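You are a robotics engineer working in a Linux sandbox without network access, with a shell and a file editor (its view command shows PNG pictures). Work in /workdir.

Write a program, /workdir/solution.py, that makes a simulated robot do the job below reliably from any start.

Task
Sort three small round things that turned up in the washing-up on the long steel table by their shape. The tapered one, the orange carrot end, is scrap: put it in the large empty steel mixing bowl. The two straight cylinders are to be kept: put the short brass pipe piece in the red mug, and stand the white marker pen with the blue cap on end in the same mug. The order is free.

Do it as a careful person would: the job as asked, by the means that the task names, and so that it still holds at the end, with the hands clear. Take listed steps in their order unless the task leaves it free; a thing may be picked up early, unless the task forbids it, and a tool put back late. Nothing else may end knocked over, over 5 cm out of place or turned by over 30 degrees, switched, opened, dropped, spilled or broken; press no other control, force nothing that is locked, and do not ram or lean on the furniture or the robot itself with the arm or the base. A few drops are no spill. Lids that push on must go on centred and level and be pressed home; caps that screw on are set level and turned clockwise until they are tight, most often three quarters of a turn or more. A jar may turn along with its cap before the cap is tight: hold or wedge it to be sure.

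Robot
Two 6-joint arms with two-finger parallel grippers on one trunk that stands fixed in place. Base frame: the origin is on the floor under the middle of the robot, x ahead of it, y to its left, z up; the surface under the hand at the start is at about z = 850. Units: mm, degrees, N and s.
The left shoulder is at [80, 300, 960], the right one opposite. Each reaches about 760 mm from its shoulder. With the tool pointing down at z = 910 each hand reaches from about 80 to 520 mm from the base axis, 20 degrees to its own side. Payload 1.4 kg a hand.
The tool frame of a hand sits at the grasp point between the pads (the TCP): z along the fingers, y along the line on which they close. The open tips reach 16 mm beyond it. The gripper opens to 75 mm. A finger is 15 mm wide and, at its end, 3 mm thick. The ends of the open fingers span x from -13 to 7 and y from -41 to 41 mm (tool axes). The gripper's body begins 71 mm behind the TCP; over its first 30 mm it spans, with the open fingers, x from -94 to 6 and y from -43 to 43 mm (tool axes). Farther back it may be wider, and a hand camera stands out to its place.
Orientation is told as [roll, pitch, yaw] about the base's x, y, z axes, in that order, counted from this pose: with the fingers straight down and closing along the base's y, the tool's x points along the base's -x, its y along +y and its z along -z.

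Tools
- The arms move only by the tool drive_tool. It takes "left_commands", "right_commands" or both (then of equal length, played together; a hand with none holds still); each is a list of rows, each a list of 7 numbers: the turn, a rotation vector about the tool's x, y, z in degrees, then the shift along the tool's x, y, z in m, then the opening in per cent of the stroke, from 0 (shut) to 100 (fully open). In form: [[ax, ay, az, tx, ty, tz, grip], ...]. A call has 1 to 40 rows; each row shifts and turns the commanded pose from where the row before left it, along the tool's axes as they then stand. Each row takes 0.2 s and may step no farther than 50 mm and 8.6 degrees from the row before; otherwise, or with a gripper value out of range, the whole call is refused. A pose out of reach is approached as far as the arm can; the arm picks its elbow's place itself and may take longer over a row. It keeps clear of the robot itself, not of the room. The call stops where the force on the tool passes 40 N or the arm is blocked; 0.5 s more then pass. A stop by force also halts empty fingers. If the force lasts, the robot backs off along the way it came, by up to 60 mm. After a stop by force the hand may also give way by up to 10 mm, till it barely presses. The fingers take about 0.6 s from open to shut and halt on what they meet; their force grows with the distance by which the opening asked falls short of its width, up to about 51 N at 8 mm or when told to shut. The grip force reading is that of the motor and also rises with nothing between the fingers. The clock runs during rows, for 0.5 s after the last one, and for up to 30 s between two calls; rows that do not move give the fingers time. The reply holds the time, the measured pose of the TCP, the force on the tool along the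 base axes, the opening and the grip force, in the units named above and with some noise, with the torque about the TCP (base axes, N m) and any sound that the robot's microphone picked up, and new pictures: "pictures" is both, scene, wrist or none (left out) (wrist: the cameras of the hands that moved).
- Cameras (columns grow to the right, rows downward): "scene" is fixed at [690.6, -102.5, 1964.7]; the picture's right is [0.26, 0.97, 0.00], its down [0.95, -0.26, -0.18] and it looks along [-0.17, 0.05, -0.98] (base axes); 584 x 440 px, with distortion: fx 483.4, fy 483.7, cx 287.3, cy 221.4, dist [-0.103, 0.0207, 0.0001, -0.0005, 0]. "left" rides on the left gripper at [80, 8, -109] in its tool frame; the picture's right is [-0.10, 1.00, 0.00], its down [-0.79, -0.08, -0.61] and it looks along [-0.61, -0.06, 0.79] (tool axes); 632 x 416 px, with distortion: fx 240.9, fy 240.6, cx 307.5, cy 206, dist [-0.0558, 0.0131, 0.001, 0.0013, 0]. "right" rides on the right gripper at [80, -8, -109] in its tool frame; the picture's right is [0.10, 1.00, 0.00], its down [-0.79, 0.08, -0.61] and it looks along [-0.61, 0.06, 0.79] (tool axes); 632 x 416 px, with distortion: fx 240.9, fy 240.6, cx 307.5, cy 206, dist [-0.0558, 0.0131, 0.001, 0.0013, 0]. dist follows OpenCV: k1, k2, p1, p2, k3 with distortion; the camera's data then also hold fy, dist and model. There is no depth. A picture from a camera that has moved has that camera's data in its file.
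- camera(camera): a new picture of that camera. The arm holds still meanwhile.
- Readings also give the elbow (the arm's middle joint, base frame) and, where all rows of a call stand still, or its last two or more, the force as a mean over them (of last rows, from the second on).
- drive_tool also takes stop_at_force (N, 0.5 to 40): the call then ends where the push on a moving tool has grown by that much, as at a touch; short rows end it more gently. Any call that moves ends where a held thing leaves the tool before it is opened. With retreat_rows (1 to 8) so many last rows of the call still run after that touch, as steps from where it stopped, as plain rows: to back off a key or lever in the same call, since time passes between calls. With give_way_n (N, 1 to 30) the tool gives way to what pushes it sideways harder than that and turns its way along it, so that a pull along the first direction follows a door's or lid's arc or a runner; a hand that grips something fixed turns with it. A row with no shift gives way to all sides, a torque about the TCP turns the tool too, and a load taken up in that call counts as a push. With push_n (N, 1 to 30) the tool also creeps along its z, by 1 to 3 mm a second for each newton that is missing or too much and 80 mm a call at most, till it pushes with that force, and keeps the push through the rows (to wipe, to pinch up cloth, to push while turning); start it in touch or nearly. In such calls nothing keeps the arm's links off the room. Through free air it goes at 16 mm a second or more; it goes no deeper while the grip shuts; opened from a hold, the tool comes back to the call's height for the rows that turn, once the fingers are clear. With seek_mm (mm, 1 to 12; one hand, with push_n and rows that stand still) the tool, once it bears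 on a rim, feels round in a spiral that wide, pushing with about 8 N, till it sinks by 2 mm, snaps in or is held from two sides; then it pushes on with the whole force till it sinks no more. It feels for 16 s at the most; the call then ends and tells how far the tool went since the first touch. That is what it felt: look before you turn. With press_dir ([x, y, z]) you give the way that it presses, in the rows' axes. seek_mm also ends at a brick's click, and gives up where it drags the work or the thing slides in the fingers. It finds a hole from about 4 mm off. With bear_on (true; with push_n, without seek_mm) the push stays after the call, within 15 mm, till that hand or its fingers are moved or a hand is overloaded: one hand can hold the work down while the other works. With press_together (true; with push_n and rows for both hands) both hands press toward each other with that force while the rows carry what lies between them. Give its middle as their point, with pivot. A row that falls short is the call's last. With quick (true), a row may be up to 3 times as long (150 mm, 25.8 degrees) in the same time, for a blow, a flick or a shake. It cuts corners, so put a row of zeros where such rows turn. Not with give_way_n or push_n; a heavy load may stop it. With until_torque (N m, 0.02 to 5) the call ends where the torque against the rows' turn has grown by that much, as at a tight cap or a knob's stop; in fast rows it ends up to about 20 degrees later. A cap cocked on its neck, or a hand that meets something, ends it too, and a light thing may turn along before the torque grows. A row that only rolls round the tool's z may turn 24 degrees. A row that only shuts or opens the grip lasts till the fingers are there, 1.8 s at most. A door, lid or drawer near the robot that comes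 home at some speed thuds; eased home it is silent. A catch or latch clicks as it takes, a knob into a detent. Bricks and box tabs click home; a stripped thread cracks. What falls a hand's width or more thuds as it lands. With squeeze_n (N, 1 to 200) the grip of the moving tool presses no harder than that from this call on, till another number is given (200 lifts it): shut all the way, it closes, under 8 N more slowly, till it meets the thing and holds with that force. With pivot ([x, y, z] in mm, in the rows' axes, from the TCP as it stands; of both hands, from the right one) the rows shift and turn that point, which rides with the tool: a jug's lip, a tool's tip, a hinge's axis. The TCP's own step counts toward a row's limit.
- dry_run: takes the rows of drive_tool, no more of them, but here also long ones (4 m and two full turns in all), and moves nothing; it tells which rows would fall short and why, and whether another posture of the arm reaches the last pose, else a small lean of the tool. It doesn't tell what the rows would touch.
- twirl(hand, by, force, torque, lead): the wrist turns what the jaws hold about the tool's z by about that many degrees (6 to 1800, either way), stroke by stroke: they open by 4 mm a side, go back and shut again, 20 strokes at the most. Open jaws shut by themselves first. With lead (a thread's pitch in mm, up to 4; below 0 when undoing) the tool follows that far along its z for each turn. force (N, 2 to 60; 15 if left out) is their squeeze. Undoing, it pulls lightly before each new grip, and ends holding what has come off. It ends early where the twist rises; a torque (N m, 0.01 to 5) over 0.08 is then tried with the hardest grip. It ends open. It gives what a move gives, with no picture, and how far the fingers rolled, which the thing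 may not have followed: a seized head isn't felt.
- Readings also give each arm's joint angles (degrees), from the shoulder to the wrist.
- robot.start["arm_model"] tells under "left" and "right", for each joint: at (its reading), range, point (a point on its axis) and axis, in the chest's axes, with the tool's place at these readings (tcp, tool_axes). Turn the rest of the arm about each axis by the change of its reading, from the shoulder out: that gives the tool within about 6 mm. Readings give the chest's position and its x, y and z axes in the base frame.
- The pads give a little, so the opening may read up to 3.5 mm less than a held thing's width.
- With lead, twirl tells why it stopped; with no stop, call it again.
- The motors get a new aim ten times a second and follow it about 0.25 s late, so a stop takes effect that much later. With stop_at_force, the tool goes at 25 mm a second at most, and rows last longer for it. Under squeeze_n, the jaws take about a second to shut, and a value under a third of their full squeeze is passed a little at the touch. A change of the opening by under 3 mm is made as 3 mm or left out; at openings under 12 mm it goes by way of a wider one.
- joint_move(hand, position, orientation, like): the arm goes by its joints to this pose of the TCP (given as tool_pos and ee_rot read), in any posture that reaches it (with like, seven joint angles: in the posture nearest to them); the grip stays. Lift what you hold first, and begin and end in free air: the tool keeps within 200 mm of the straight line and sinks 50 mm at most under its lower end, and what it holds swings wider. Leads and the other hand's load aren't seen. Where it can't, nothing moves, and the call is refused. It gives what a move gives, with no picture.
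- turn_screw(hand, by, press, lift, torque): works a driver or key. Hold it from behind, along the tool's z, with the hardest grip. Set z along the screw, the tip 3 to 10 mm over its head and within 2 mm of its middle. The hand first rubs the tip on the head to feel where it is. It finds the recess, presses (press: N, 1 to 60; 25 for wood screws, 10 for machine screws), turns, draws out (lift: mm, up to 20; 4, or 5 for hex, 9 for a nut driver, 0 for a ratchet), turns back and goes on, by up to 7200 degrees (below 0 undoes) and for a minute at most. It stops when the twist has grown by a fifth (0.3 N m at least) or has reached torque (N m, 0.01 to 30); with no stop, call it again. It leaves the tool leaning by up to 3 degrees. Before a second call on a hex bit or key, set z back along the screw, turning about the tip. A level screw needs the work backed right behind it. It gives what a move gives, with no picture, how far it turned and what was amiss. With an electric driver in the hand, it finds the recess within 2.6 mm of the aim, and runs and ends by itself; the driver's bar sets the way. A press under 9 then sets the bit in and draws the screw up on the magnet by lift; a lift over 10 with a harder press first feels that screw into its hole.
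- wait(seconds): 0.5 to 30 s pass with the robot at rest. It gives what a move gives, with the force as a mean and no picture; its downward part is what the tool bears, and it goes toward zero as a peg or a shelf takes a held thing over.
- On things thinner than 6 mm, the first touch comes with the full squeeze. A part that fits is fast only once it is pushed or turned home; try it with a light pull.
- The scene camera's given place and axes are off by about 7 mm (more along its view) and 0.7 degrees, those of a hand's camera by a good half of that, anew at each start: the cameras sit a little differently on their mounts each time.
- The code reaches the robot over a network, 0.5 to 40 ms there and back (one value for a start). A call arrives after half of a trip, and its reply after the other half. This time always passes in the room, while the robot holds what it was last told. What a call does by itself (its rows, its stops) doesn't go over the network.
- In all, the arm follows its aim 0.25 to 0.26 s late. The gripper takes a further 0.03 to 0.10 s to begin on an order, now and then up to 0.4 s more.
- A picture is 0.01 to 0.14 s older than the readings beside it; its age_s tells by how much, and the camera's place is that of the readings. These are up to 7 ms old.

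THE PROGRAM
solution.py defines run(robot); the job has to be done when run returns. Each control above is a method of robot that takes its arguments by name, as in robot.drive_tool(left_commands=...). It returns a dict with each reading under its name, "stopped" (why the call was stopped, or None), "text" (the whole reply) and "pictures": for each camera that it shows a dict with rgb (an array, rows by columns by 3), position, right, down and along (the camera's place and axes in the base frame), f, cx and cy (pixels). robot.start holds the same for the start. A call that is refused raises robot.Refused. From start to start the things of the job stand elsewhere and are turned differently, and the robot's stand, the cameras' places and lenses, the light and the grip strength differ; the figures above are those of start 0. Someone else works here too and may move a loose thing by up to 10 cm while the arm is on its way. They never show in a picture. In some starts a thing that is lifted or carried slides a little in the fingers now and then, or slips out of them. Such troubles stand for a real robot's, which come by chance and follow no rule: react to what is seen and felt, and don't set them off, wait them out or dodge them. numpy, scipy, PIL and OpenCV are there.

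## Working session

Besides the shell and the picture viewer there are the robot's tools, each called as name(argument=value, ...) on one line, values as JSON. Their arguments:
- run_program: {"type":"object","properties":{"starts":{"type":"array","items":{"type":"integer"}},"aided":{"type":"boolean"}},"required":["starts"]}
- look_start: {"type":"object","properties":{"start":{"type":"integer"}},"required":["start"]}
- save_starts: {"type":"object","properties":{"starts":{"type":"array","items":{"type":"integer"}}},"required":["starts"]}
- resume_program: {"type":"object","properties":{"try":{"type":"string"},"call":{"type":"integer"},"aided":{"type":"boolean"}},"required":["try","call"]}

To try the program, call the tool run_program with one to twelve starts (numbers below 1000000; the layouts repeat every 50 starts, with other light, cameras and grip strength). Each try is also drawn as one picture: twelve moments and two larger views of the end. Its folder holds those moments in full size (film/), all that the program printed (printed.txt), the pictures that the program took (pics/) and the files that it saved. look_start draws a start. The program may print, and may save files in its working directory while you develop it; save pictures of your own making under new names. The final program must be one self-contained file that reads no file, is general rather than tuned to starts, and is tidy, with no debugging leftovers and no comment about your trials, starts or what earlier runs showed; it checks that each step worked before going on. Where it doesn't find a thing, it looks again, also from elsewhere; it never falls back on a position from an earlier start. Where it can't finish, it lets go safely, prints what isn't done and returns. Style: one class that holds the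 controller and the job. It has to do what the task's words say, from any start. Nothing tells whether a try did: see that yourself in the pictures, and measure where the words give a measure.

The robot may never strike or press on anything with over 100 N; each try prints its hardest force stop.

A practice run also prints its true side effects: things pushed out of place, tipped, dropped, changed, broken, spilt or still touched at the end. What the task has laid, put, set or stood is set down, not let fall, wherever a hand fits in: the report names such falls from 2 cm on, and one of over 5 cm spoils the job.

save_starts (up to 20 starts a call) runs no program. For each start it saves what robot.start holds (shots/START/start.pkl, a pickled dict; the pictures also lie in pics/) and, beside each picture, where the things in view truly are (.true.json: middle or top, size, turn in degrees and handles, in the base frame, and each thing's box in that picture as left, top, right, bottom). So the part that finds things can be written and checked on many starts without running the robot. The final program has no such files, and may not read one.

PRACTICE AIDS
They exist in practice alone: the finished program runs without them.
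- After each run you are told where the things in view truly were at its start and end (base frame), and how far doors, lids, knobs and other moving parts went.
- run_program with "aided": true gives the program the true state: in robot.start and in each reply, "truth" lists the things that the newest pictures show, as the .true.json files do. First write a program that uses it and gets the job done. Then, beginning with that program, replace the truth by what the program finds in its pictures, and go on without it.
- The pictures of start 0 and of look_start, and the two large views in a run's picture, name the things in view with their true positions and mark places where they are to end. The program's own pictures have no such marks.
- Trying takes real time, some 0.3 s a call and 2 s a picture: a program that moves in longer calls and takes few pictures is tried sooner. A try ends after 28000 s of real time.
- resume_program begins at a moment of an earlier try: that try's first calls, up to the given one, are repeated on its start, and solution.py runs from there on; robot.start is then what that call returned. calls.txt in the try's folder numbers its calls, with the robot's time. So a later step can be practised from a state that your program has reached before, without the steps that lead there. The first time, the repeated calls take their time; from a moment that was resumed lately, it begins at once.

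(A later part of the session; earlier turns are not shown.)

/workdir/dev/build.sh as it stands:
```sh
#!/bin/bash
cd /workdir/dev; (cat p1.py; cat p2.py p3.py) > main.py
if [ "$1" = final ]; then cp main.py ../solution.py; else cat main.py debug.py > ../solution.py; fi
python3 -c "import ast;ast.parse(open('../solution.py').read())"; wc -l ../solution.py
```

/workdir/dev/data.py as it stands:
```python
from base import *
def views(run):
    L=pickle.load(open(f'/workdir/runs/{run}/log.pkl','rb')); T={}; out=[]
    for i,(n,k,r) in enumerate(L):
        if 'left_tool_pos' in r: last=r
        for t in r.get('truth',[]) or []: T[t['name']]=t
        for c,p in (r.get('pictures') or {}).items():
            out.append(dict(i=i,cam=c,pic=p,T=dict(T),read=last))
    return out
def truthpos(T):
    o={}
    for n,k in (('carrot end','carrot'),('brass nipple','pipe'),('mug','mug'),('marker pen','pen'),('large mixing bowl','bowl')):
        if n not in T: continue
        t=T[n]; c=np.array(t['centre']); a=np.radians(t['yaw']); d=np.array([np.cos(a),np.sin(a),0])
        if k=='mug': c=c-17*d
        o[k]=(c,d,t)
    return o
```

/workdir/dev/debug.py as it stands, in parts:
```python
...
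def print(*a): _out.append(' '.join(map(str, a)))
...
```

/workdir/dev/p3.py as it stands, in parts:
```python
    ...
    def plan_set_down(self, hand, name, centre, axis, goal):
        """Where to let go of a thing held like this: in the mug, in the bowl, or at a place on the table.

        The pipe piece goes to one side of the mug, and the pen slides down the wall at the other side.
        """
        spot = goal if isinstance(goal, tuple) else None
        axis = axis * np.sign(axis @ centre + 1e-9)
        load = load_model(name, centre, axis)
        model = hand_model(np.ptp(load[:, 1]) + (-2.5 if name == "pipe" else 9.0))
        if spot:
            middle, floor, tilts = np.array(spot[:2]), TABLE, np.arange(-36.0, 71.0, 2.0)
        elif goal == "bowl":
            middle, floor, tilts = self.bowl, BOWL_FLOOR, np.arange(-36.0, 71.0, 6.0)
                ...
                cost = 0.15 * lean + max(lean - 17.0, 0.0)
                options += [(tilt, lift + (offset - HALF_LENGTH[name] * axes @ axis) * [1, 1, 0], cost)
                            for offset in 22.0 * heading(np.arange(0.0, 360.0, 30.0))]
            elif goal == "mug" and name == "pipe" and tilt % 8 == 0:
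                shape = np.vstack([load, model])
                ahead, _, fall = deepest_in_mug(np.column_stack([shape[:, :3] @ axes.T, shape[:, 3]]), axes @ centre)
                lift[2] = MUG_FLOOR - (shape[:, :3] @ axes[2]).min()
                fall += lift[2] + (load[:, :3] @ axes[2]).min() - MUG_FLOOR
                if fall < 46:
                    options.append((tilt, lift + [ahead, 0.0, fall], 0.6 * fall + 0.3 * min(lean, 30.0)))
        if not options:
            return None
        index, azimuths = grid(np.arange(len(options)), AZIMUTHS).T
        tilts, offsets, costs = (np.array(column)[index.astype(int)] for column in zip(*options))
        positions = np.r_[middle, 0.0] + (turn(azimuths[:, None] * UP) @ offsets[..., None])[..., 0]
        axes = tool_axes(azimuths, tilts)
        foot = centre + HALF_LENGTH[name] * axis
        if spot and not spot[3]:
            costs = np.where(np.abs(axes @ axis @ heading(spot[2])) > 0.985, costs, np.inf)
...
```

```bash
cd /workdir/dev; for i in 1 2 3; do cp p$i.py p$i.v10; done
python3 - <<'E'
s=open('p3.py').read()
def rep(a,b):
    global s
    assert s.count(a)==1,a
    s=s.replace(a,b)
rep('''                if fall < 46:
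                    options.append((tilt, lift + [ahead, 0.0, fall], 0.6 * fall + 0.3 * min(lean, 30.0)))
''','''                to_middle = lean if lean < 30 and axes[0] @ axis < 0 else 0.0
                if fall < 46:
                    cost = 0.6 * fall + 0.3 * min(lean, 30.0) + 0.7 * to_middle
                    options.append((tilt, lift + [ahead, 0.0, fall], cost))
''')
rep('''        The pipe piece goes to one side of the mug, and the pen slides down the wall at the other side.
''','''        The pipe piece goes to one side of the mug, best with its foot not leaning to the middle, and the pen
        slides down the wall at the other side.
''')
open('p3.py','w').write(s)
E
./build.sh
(ls ../shots | sort -n | head -48 | xargs -P 4 -n 6 python3 tplan.py > /tmp/plan11.txt 2>&1); grep -c FAIL /tmp/plan11.txt
python3 - <<'E'
import re
def get(f):
    return {int(l.split()[0]):re.findall(r'\| pipe ([lr] sc=\S+ az=\S+ t=\S+(?: R\S+)?) y\S+ / sc=\S+ az=\S+ (t=\S+ fall=\S+)',l) for l in open(f)}
a,b=get('/tmp/plan10.txt'),get('/tmp/plan11.txt')
for k in sorted(a):
    if [re.sub(r'sc=\S+','',' '.join(x)) for x in a[k]]!=[re.sub(r'sc=\S+','',' '.join(x)) for x in b[k]]: print(k,a[k],b[k])
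print(sorted(int(x[0][1].split('fall=')[1]) for x in b.values()))
E
```

```text
1794 ../solution.py
0
2 [('l sc=11 az=-78 t=42', 't=40 fall=24')] [('l sc=11 az=-78 t=36', 't=40 fall=24')]
4 [('l sc=14 az=-78 t=42', 't=40 fall=24')] [('l sc=13 az=-78 t=36', 't=40 fall=24')]
7 [('r sc=7 az=6 t=54', 't=48 fall=29')] [('l sc=5 az=-6 t=54', 't=56 fall=36')]
17 [('l sc=14 az=-60 t=42', 't=40 fall=24')] [('l sc=12 az=-12 t=36', 't=40 fall=24')]
31 [('l sc=8 az=12 t=54', 't=40 fall=24')] [('l sc=4 az=12 t=54', 't=56 fall=36')]
32 [('l sc=12 az=-78 t=42', 't=40 fall=24')] [('l sc=11 az=-72 t=36', 't=40 fall=24')]
35 [('l sc=14 az=-6 t=42', 't=40 fall=24')] [('l sc=13 az=18 t=36', 't=40 fall=24')]
37 [('l sc=12 az=-66 t=42', 't=40 fall=24')] [('l sc=12 az=-66 t=36', 't=40 fall=24')]
102 [('l sc=11 az=-78 t=42', 't=40 fall=24')] [('l sc=11 az=-78 t=36', 't=40 fall=24')]
104 [('l sc=14 az=-78 t=42', 't=40 fall=24')] [('l sc=13 az=-78 t=36', 't=40 fall=24')]
107 [('r sc=7 az=6 t=54', 't=48 fall=29')] [('l sc=5 az=-6 t=54', 't=56 fall=36')]
[17, 20, 20, 24, 24, 24, 24, 24, 24, 24, 24, 30, 30, 30, 30, 30, 30, 30, 30, 30, 30, 30, 30, 30, 30, 30, 30, 30, 30, 30, 30, 30, 36, 36, 36, 36, 36, 36, 36, 36, 36, 36, 36, 43, 43, 43, 43, 43]
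```

run_program(starts=[107,131,102,135,117], aided=true)

```text
start 107: the program ran to its end; ended at 442 s after 218 calls; force stops 0; side effects: none; picture: runs/039_start107/film.png
truly, at the start (base frame, mm): carrot end middle [470.0, -52.0, 867.0], turned 76.0 degrees; large mixing bowl middle [558.0, -325.0, 908.0], turned -90.0 degrees; brass nipple middle [595.0, 73.0, 870.0], turned -84.0 degrees; mug middle [614.0, -30.0, 896.0], turned 154.0 degrees; marker pen middle [584.0, 173.0, 859.0], turned -18.0 degrees; brass stand middle [762.0, -245.0, 970.0], turned -82.0 degrees; stemmed glass middle [715.0, -505.0, 918.0], turned -90.0 degrees; sanitiser spray middle [550.0, 570.0, 985.0], turned 0.0 degrees; table spoon middle [820.0, -355.0, 1000.0], turned -110.0 degrees; table fork middle [820.0, -366.0, 986.0], turned -96.0 degrees; teaspoon middle [815.0, -391.0, 971.0], turned -86.0 degrees; table fork middle [811.0, -402.0, 1004.0], turned -68.0 degrees; table spoon middle [827.0, -398.0, 959.0], turned -65.0 degrees; serving spoon middle [687.0, -599.0, 1004.0], turned 99.0 degrees; teaspoon middle [829.0, -411.0, 990.0], turned -63.0 degrees; teaspoon middle [847.0, -378.0, 1005.0], turned 86.0 degrees
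truly, at the end (base frame, mm): carrot end middle [562.0, -328.0, 871.0], turned 88.0 degrees; large mixing bowl middle [558.0, -325.0, 908.0], turned -90.0 degrees; brass nipple middle [641.0, -41.0, 877.0], turned -99.0 degrees; mug middle [614.0, -30.0, 896.0], turned 155.0 degrees; marker pen middle [611.0, -34.0, 924.0], turned -73.0 degrees; griddle turner middle [573.0, -695.0, 996.0], turned -75.0 degrees; serving spoon middle [634.0, -657.0, 1000.0], turned 119.0 degrees; serving spoon middle [650.0, -622.0, 993.0], turned 136.0 degrees; serving spoon middle [687.0, -599.0, 1004.0], turned 99.0 degrees; long tongs middle [494.0, -677.0, 863.0], turned -77.0 degrees; serving spoon middle [699.0, -625.0, 983.0], turned 75.0 degrees; tongs arm middle [543.0, -690.0, 860.0], turned to -0.0 degrees (shut 0.0, open 14.0); serving spoon middle [685.0, -707.0, 1000.0], turned -65.0 degrees; tall steel pot middle [691.0, -649.0, 950.0], turned -90.0 degrees; serving spoon middle [722.0, -694.0, 996.0], turned -10.0 degrees; stemmed glass middle [715.0, -505.0, 918.0], turned -90.0 degrees
truly, parts that move: tongs arm turns from 0 (shut) to 14 (open) degrees: -0 at the start, -0 to -0 on the way, -0 at the end; sanitiser spray trigger turns from 0 (shut) to 20 (open) degrees: -0 at the start, -0 to -0 on the way, -0 at the end
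[]

start 131: the program ran to its end; ended at 367 s after 179 calls; force stops 0; side effects: none; picture: runs/039_start131/film.png
truly, at the start (base frame, mm): carrot end middle [543.0, -8.0, 867.0], turned 75.0 degrees; large mixing bowl middle [558.0, -275.0, 908.0], turned -90.0 degrees; brass nipple middle [639.0, 14.0, 870.0], turned -60.0 degrees; mug middle [605.0, 126.0, 896.0], turned -93.0 degrees; marker pen middle [643.0, 302.0, 859.0], turned -53.0 degrees; stemmed glass middle [715.0, -455.0, 918.0], turned -90.0 degrees; brass stand middle [762.0, -195.0, 970.0], turned -82.0 degrees; long tongs middle [494.0, -627.0, 863.0], turned -77.0 degrees; teaspoon middle [815.0, -341.0, 971.0], turned -86.0 degrees; table spoon middle [820.0, -305.0, 1000.0], turned -110.0 degrees; serving spoon middle [687.0, -549.0, 1004.0], turned 99.0 degrees; table fork middle [820.0, -316.0, 986.0], turned -96.0 degrees; tongs arm middle [543.0, -640.0, 860.0], turned to -0.0 degrees (shut 0.0, open 14.0); serving spoon middle [650.0, -572.0, 993.0], turned 136.0 degrees; table fork middle [811.0, -352.0, 1004.0], turned -68.0 degrees; griddle turner middle [573.0, -645.0, 996.0], turned -75.0 degrees
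truly, at the end (base frame, mm): carrot end middle [554.0, -280.0, 871.0], turned 66.0 degrees; large mixing bowl middle [558.0, -275.0, 908.0], turned -90.0 degrees; brass nipple middle [618.0, 149.0, 877.0], turned -43.0 degrees; mug middle [605.0, 126.0, 896.0], turned -93.0 degrees; marker pen middle [585.0, 143.0, 924.0], turned -6.0 degrees; griddle turner middle [573.0, -645.0, 996.0], turned -75.0 degrees; serving spoon middle [634.0, -607.0, 1000.0], turned 119.0 degrees; sanitiser spray middle [550.0, 620.0, 985.0], turned 0.0 degrees; serving spoon middle [650.0, -572.0, 993.0], turned 136.0 degrees; serving spoon middle [658.0, -634.0, 997.0], turned 92.0 degrees; long tongs middle [494.0, -627.0, 863.0], turned -77.0 degrees; serving spoon middle [687.0, -549.0, 1004.0], turned 99.0 degrees; tongs arm middle [543.0, -640.0, 860.0], turned to -0.0 degrees (shut 0.0, open 14.0); serving spoon middle [699.0, -575.0, 983.0], turned 75.0 degrees; serving spoon middle [685.0, -657.0, 1000.0], turned -66.0 degrees; serving spoon middle [722.0, -644.0, 996.0], turned -10.0 degrees
truly, parts that move: tongs arm turns from 0 (shut) to 14 (open) degrees: -0 at the start, -0 to -0 on the way, -0 at the end; sanitiser spray trigger turns from 0 (shut) to 20 (open) degrees: -0 at the start, -0 to -0 on the way, -0 at the end
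[]

start 102: the program ran to its end; ended at 443 s after 219 calls; force stops 0; side effects: none; picture: runs/039_start102/film.png
truly, at the start (base frame, mm): carrot end middle [623.0, -43.0, 867.0], turned 113.0 degrees; large mixing bowl middle [608.0, -275.0, 908.0], turned -90.0 degrees; brass nipple middle [510.0, 107.0, 870.0], turned -148.0 degrees; mug middle [633.0, 57.0, 896.0], turned -17.0 degrees; marker pen middle [586.0, 196.0, 859.0], turned 154.0 degrees; sanitiser spray middle [600.0, 620.0, 985.0], turned 0.0 degrees; sanitiser spray trigger middle [563.0, 620.0, 1075.0], turned to -0.0 degrees (shut 0.0, open 20.0); long tongs middle [544.0, -627.0, 863.0], turned -77.0 degrees; tongs arm middle [593.0, -640.0, 860.0], turned to -0.0 degrees (shut 0.0, open 14.0)
truly, at the end (base frame, mm): carrot end middle [660.0, -281.0, 871.0], turned 100.0 degrees; large mixing bowl middle [608.0, -275.0, 908.0], turned -90.0 degrees; brass nipple middle [630.0, 55.0, 877.0], turned -95.0 degrees; mug middle [634.0, 57.0, 896.0], turned -17.0 degrees; marker pen middle [598.0, 69.0, 924.0], turned 172.0 degrees; sanitiser spray trigger middle [563.0, 620.0, 1075.0], turned to -0.0 degrees (shut 0.0, open 20.0); griddle turner middle [623.0, -645.0, 996.0], turned -75.0 degrees; serving spoon middle [684.0, -607.0, 1000.0], turned 119.0 degrees; sanitiser spray middle [600.0, 620.0, 985.0], turned 0.0 degrees; serving spoon middle [700.0, -572.0, 993.0], turned 136.0 degrees; long tongs middle [544.0, -627.0, 863.0], turned -77.0 degrees; serving spoon middle [708.0, -634.0, 997.0], turned 92.0 degrees; serving spoon middle [737.0, -549.0, 1004.0], turned 99.0 degrees; tongs arm middle [593.0, -640.0, 860.0], turned to -0.0 degrees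 (shut 0.0, open 14.0); serving spoon middle [749.0, -575.0, 983.0], turned 75.0 degrees; serving spoon middle [735.0, -657.0, 1000.0], turned -66.0 degrees
truly, parts that move: sanitiser spray trigger turns from 0 (shut) to 20 (open) degrees: -0 at the start, -0 to -0 on the way, -0 at the end; tongs arm turns from 0 (shut) to 14 (open) degrees: -0 at the start, -0 to -0 on the way, -0 at the end
[]

start 135: the program ran to its end; ended at 527 s after 269 calls; force stops 0; side effects: none; picture: runs/039_start135/film.png
truly, at the start (base frame, mm): carrot end middle [611.0, -8.0, 867.0], turned -94.0 degrees; large mixing bowl middle [558.0, -225.0, 908.0], turned -90.0 degrees; brass nipple middle [505.0, 48.0, 870.0], turned 28.0 degrees; mug middle [599.0, 67.0, 896.0], turned 2.0 degrees; marker pen middle [493.0, 262.0, 859.0], turned 129.0 degrees; long tongs middle [494.0, -577.0, 863.0], turned -77.0 degrees; tongs arm middle [543.0, -590.0, 860.0], turned to -0.0 degrees (shut 0.0, open 14.0); griddle turner middle [573.0, -595.0, 996.0], turned -75.0 degrees; sanitiser spray middle [550.0, 670.0, 985.0], turned 0.0 degrees; serving spoon middle [650.0, -522.0, 993.0], turned 136.0 degrees; serving spoon middle [634.0, -557.0, 1000.0], turned 119.0 degrees; stemmed glass middle [715.0, -405.0, 918.0], turned -90.0 degrees; sanitiser spray trigger middle [513.0, 670.0, 1075.0], turned to -0.0 degrees (shut 0.0, open 20.0); serving spoon middle [687.0, -499.0, 1004.0], turned 99.0 degrees; tall steel pot middle [691.0, -549.0, 950.0], turned -90.0 degrees; serving spoon middle [658.0, -584.0, 997.0], turned 92.0 degrees
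truly, at the end (base frame, mm): carrot end middle [556.0, -236.0, 871.0], turned -105.0 degrees; large mixing bowl middle [558.0, -225.0, 908.0], turned -90.0 degrees; brass nipple middle [589.0, 63.0, 877.0], turned -12.0 degrees; mug middle [595.0, 72.0, 896.0], turned -2.0 degrees; marker pen middle [571.0, 55.0, 921.0], turned 121.0 degrees; sanitiser spray trigger middle [513.0, 670.0, 1075.0], turned to -0.0 degrees (shut 0.0, open 20.0); griddle turner middle [573.0, -595.0, 996.0], turned -75.0 degrees; serving spoon middle [634.0, -557.0, 1000.0], turned 119.0 degrees; serving spoon middle [650.0, -522.0, 993.0], turned 136.0 degrees; serving spoon middle [658.0, -584.0, 997.0], turned 92.0 degrees; sanitiser spray middle [550.0, 670.0, 985.0], turned 0.0 degrees; long tongs middle [494.0, -577.0, 863.0], turned -77.0 degrees; serving spoon middle [687.0, -499.0, 1004.0], turned 99.0 degrees; tongs arm middle [543.0, -590.0, 860.0], turned to -0.0 degrees (shut 0.0, open 14.0); serving spoon middle [685.0, -607.0, 1000.0], turned -65.0 degrees; serving spoon middle [699.0, -525.0, 983.0], turned 75.0 degrees
truly, parts that move: tongs arm turns from 0 (shut) to 14 (open) degrees: -0 at the start, -0 to -0 on the way, -0 at the end; sanitiser spray trigger turns from 0 (shut) to 20 (open) degrees: -0 at the start, -0 to -0 on the way, -0 at the end
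[]

start 117: the program ran to its end; ended at 370 s after 174 calls; force stops 0; side effects: none; picture: runs/039_start117/film.png
truly, at the start (base frame, mm): carrot end middle [474.0, 2.0, 867.0], turned -95.0 degrees; large mixing bowl middle [558.0, -225.0, 908.0], turned -90.0 degrees; brass nipple middle [620.0, 175.0, 870.0], turned 44.0 degrees; mug middle [625.0, 59.0, 896.0], turned -7.0 degrees; marker pen middle [467.0, 198.0, 859.0], turned 108.0 degrees; long tongs middle [494.0, -577.0, 863.0], turned -77.0 degrees; tongs arm middle [543.0, -590.0, 860.0], turned to -0.0 degrees (shut 0.0, open 14.0); griddle turner middle [573.0, -595.0, 996.0], turned -75.0 degrees; sanitiser spray middle [550.0, 670.0, 985.0], turned 0.0 degrees; serving spoon middle [650.0, -522.0, 993.0], turned 136.0 degrees; serving spoon middle [634.0, -557.0, 1000.0], turned 119.0 degrees; stemmed glass middle [715.0, -405.0, 918.0], turned -90.0 degrees; serving spoon middle [687.0, -499.0, 1004.0], turned 99.0 degrees; tall steel pot middle [691.0, -549.0, 950.0], turned -90.0 degrees; serving spoon middle [658.0, -584.0, 997.0], turned 92.0 degrees
truly, at the end (base frame, mm): carrot end middle [605.0, -207.0, 871.0], turned -35.0 degrees; large mixing bowl middle [558.0, -225.0, 908.0], turned -90.0 degrees; brass nipple middle [614.0, 58.0, 877.0], turned 24.0 degrees; mug middle [623.0, 59.0, 896.0], turned -7.0 degrees; marker pen middle [596.0, 44.0, 920.0], turned 117.0 degrees; griddle turner middle [573.0, -595.0, 996.0], turned -75.0 degrees; serving spoon middle [634.0, -557.0, 1000.0], turned 119.0 degrees; serving spoon middle [650.0, -522.0, 993.0], turned 136.0 degrees; serving spoon middle [658.0, -584.0, 997.0], turned 92.0 degrees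; long tongs middle [494.0, -577.0, 863.0], turned -77.0 degrees; serving spoon middle [687.0, -499.0, 1004.0], turned 99.0 degrees; tongs arm middle [543.0, -590.0, 860.0], turned to -0.0 degrees (shut 0.0, open 14.0); serving spoon middle [685.0, -607.0, 1000.0], turned -66.0 degrees; serving spoon middle [699.0, -525.0, 983.0], turned 75.0 degrees; serving spoon middle [722.0, -594.0, 996.0], turned -10.0 degrees; table fork middle [567.0, -815.0, 970.0], turned 103.0 degrees
truly, parts that move: tongs arm turns from 0 (shut) to 14 (open) degrees: -0 at the start, -0 to -0 on the way, -0 at the end; sanitiser spray trigger turns from 0 (shut) to 20 (open) degrees: -0 at the start, -0 to -0 on the way, -0 at the end
[]
```

```bash
cd /workdir/dev; for i in 1 2 3; do cp p$i.py p$i.v11; done; ./build.sh final; cp ../solution.py final_v11.py
awk 'length>120{print FILENAME": "FNR}' ../solution.py
grep -nE "pickle|open\(|truth|_log|debug|TODO|print\(" ../solution.py
python3 - <<'E'
import ast,re,collections
src=open('/workdir/solution.py').read(); t=ast.parse(src)
words=collections.Counter(re.findall(r'[A-Za-z_]\w*',src))
names=set()
for n in ast.walk(t):
    if isinstance(n,(ast.FunctionDef,ast.ClassDef)): names.add(n.name)
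    if isinstance(n,ast.Name) and isinstance(n.ctx,ast.Store): names.add(n.id)
    if isinstance(n,ast.alias): names.add(n.asname or n.name)
    if isinstance(n,ast.Attribute) and isinstance(n.ctx,ast.Store): names.add(n.attr)
print('used once:',[n for n in names if words[n]<2])
for f in ast.walk(t):
    if isinstance(f,ast.FunctionDef):
        st={n.id for n in ast.walk(f) if isinstance(n,ast.Name) and isinstance(n.ctx,ast.Store)}
        ld={n.id for n in ast.walk(f) if isinstance(n,ast.Name) and isinstance(n.ctx,ast.Load)}
        if st-ld-{'_'}: print(f.name,st-ld)
print('classes:',[n.name for n in t.body if isinstance(n,ast.ClassDef)])
E
grep -niE "start [0-9]|trial|earlier run|layout [0-9]" ../solution.py; ls ../runs | sed 's/.*start//' | sort -n | uniq | tr '\n' ' '
```

```text
1725 ../solution.py
1696:                print(f"Not done: the {name} is not in the {GOALS[name]}.")
1717:                print("Setback:", setback)
used once: ['__init__', 'run']
classes: ['Sorter']
1206:        trials = []
1208:            plan, trial = self.plan_drag(length * heading(angle)), copy(self)
1210:                trial.state = self.state.copy()
1211:                trial.state[SLOTS["mug"][:2]] += plan["stroke"][:2]
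1212:                trials += [(score - 0.05 * length, plan, trial) for score in trial.takers(name).values()]
1213:        for _, plan, trial in sorted(trials, key=lambda entry: -entry[0])[:4]:
1214:            if trial.plan_direct(name) or trial.plan_relay(name):
0 1 2 3 4 5 6 7 8 10 11 12 13 14 15 16 17 18 19 20 21 22 23 24 25 26 27 28 29 31 32 33 34 35 36 37 38 39 40 41 42 43 44 45 46 47 48 49 50 51 52 53 54 55 56 57 58 60 61 62 63 64 65 66 67 68 69 70 71 72 73 74 75 76 77 78 79 81 82 83 84 85 86 87 88 89 99 102 104 107 112 117 123 124 131 133 134 135 136 137 149 150 151 153 155 156 157 158 160 161 163 164 166 167 172 184 200 
```

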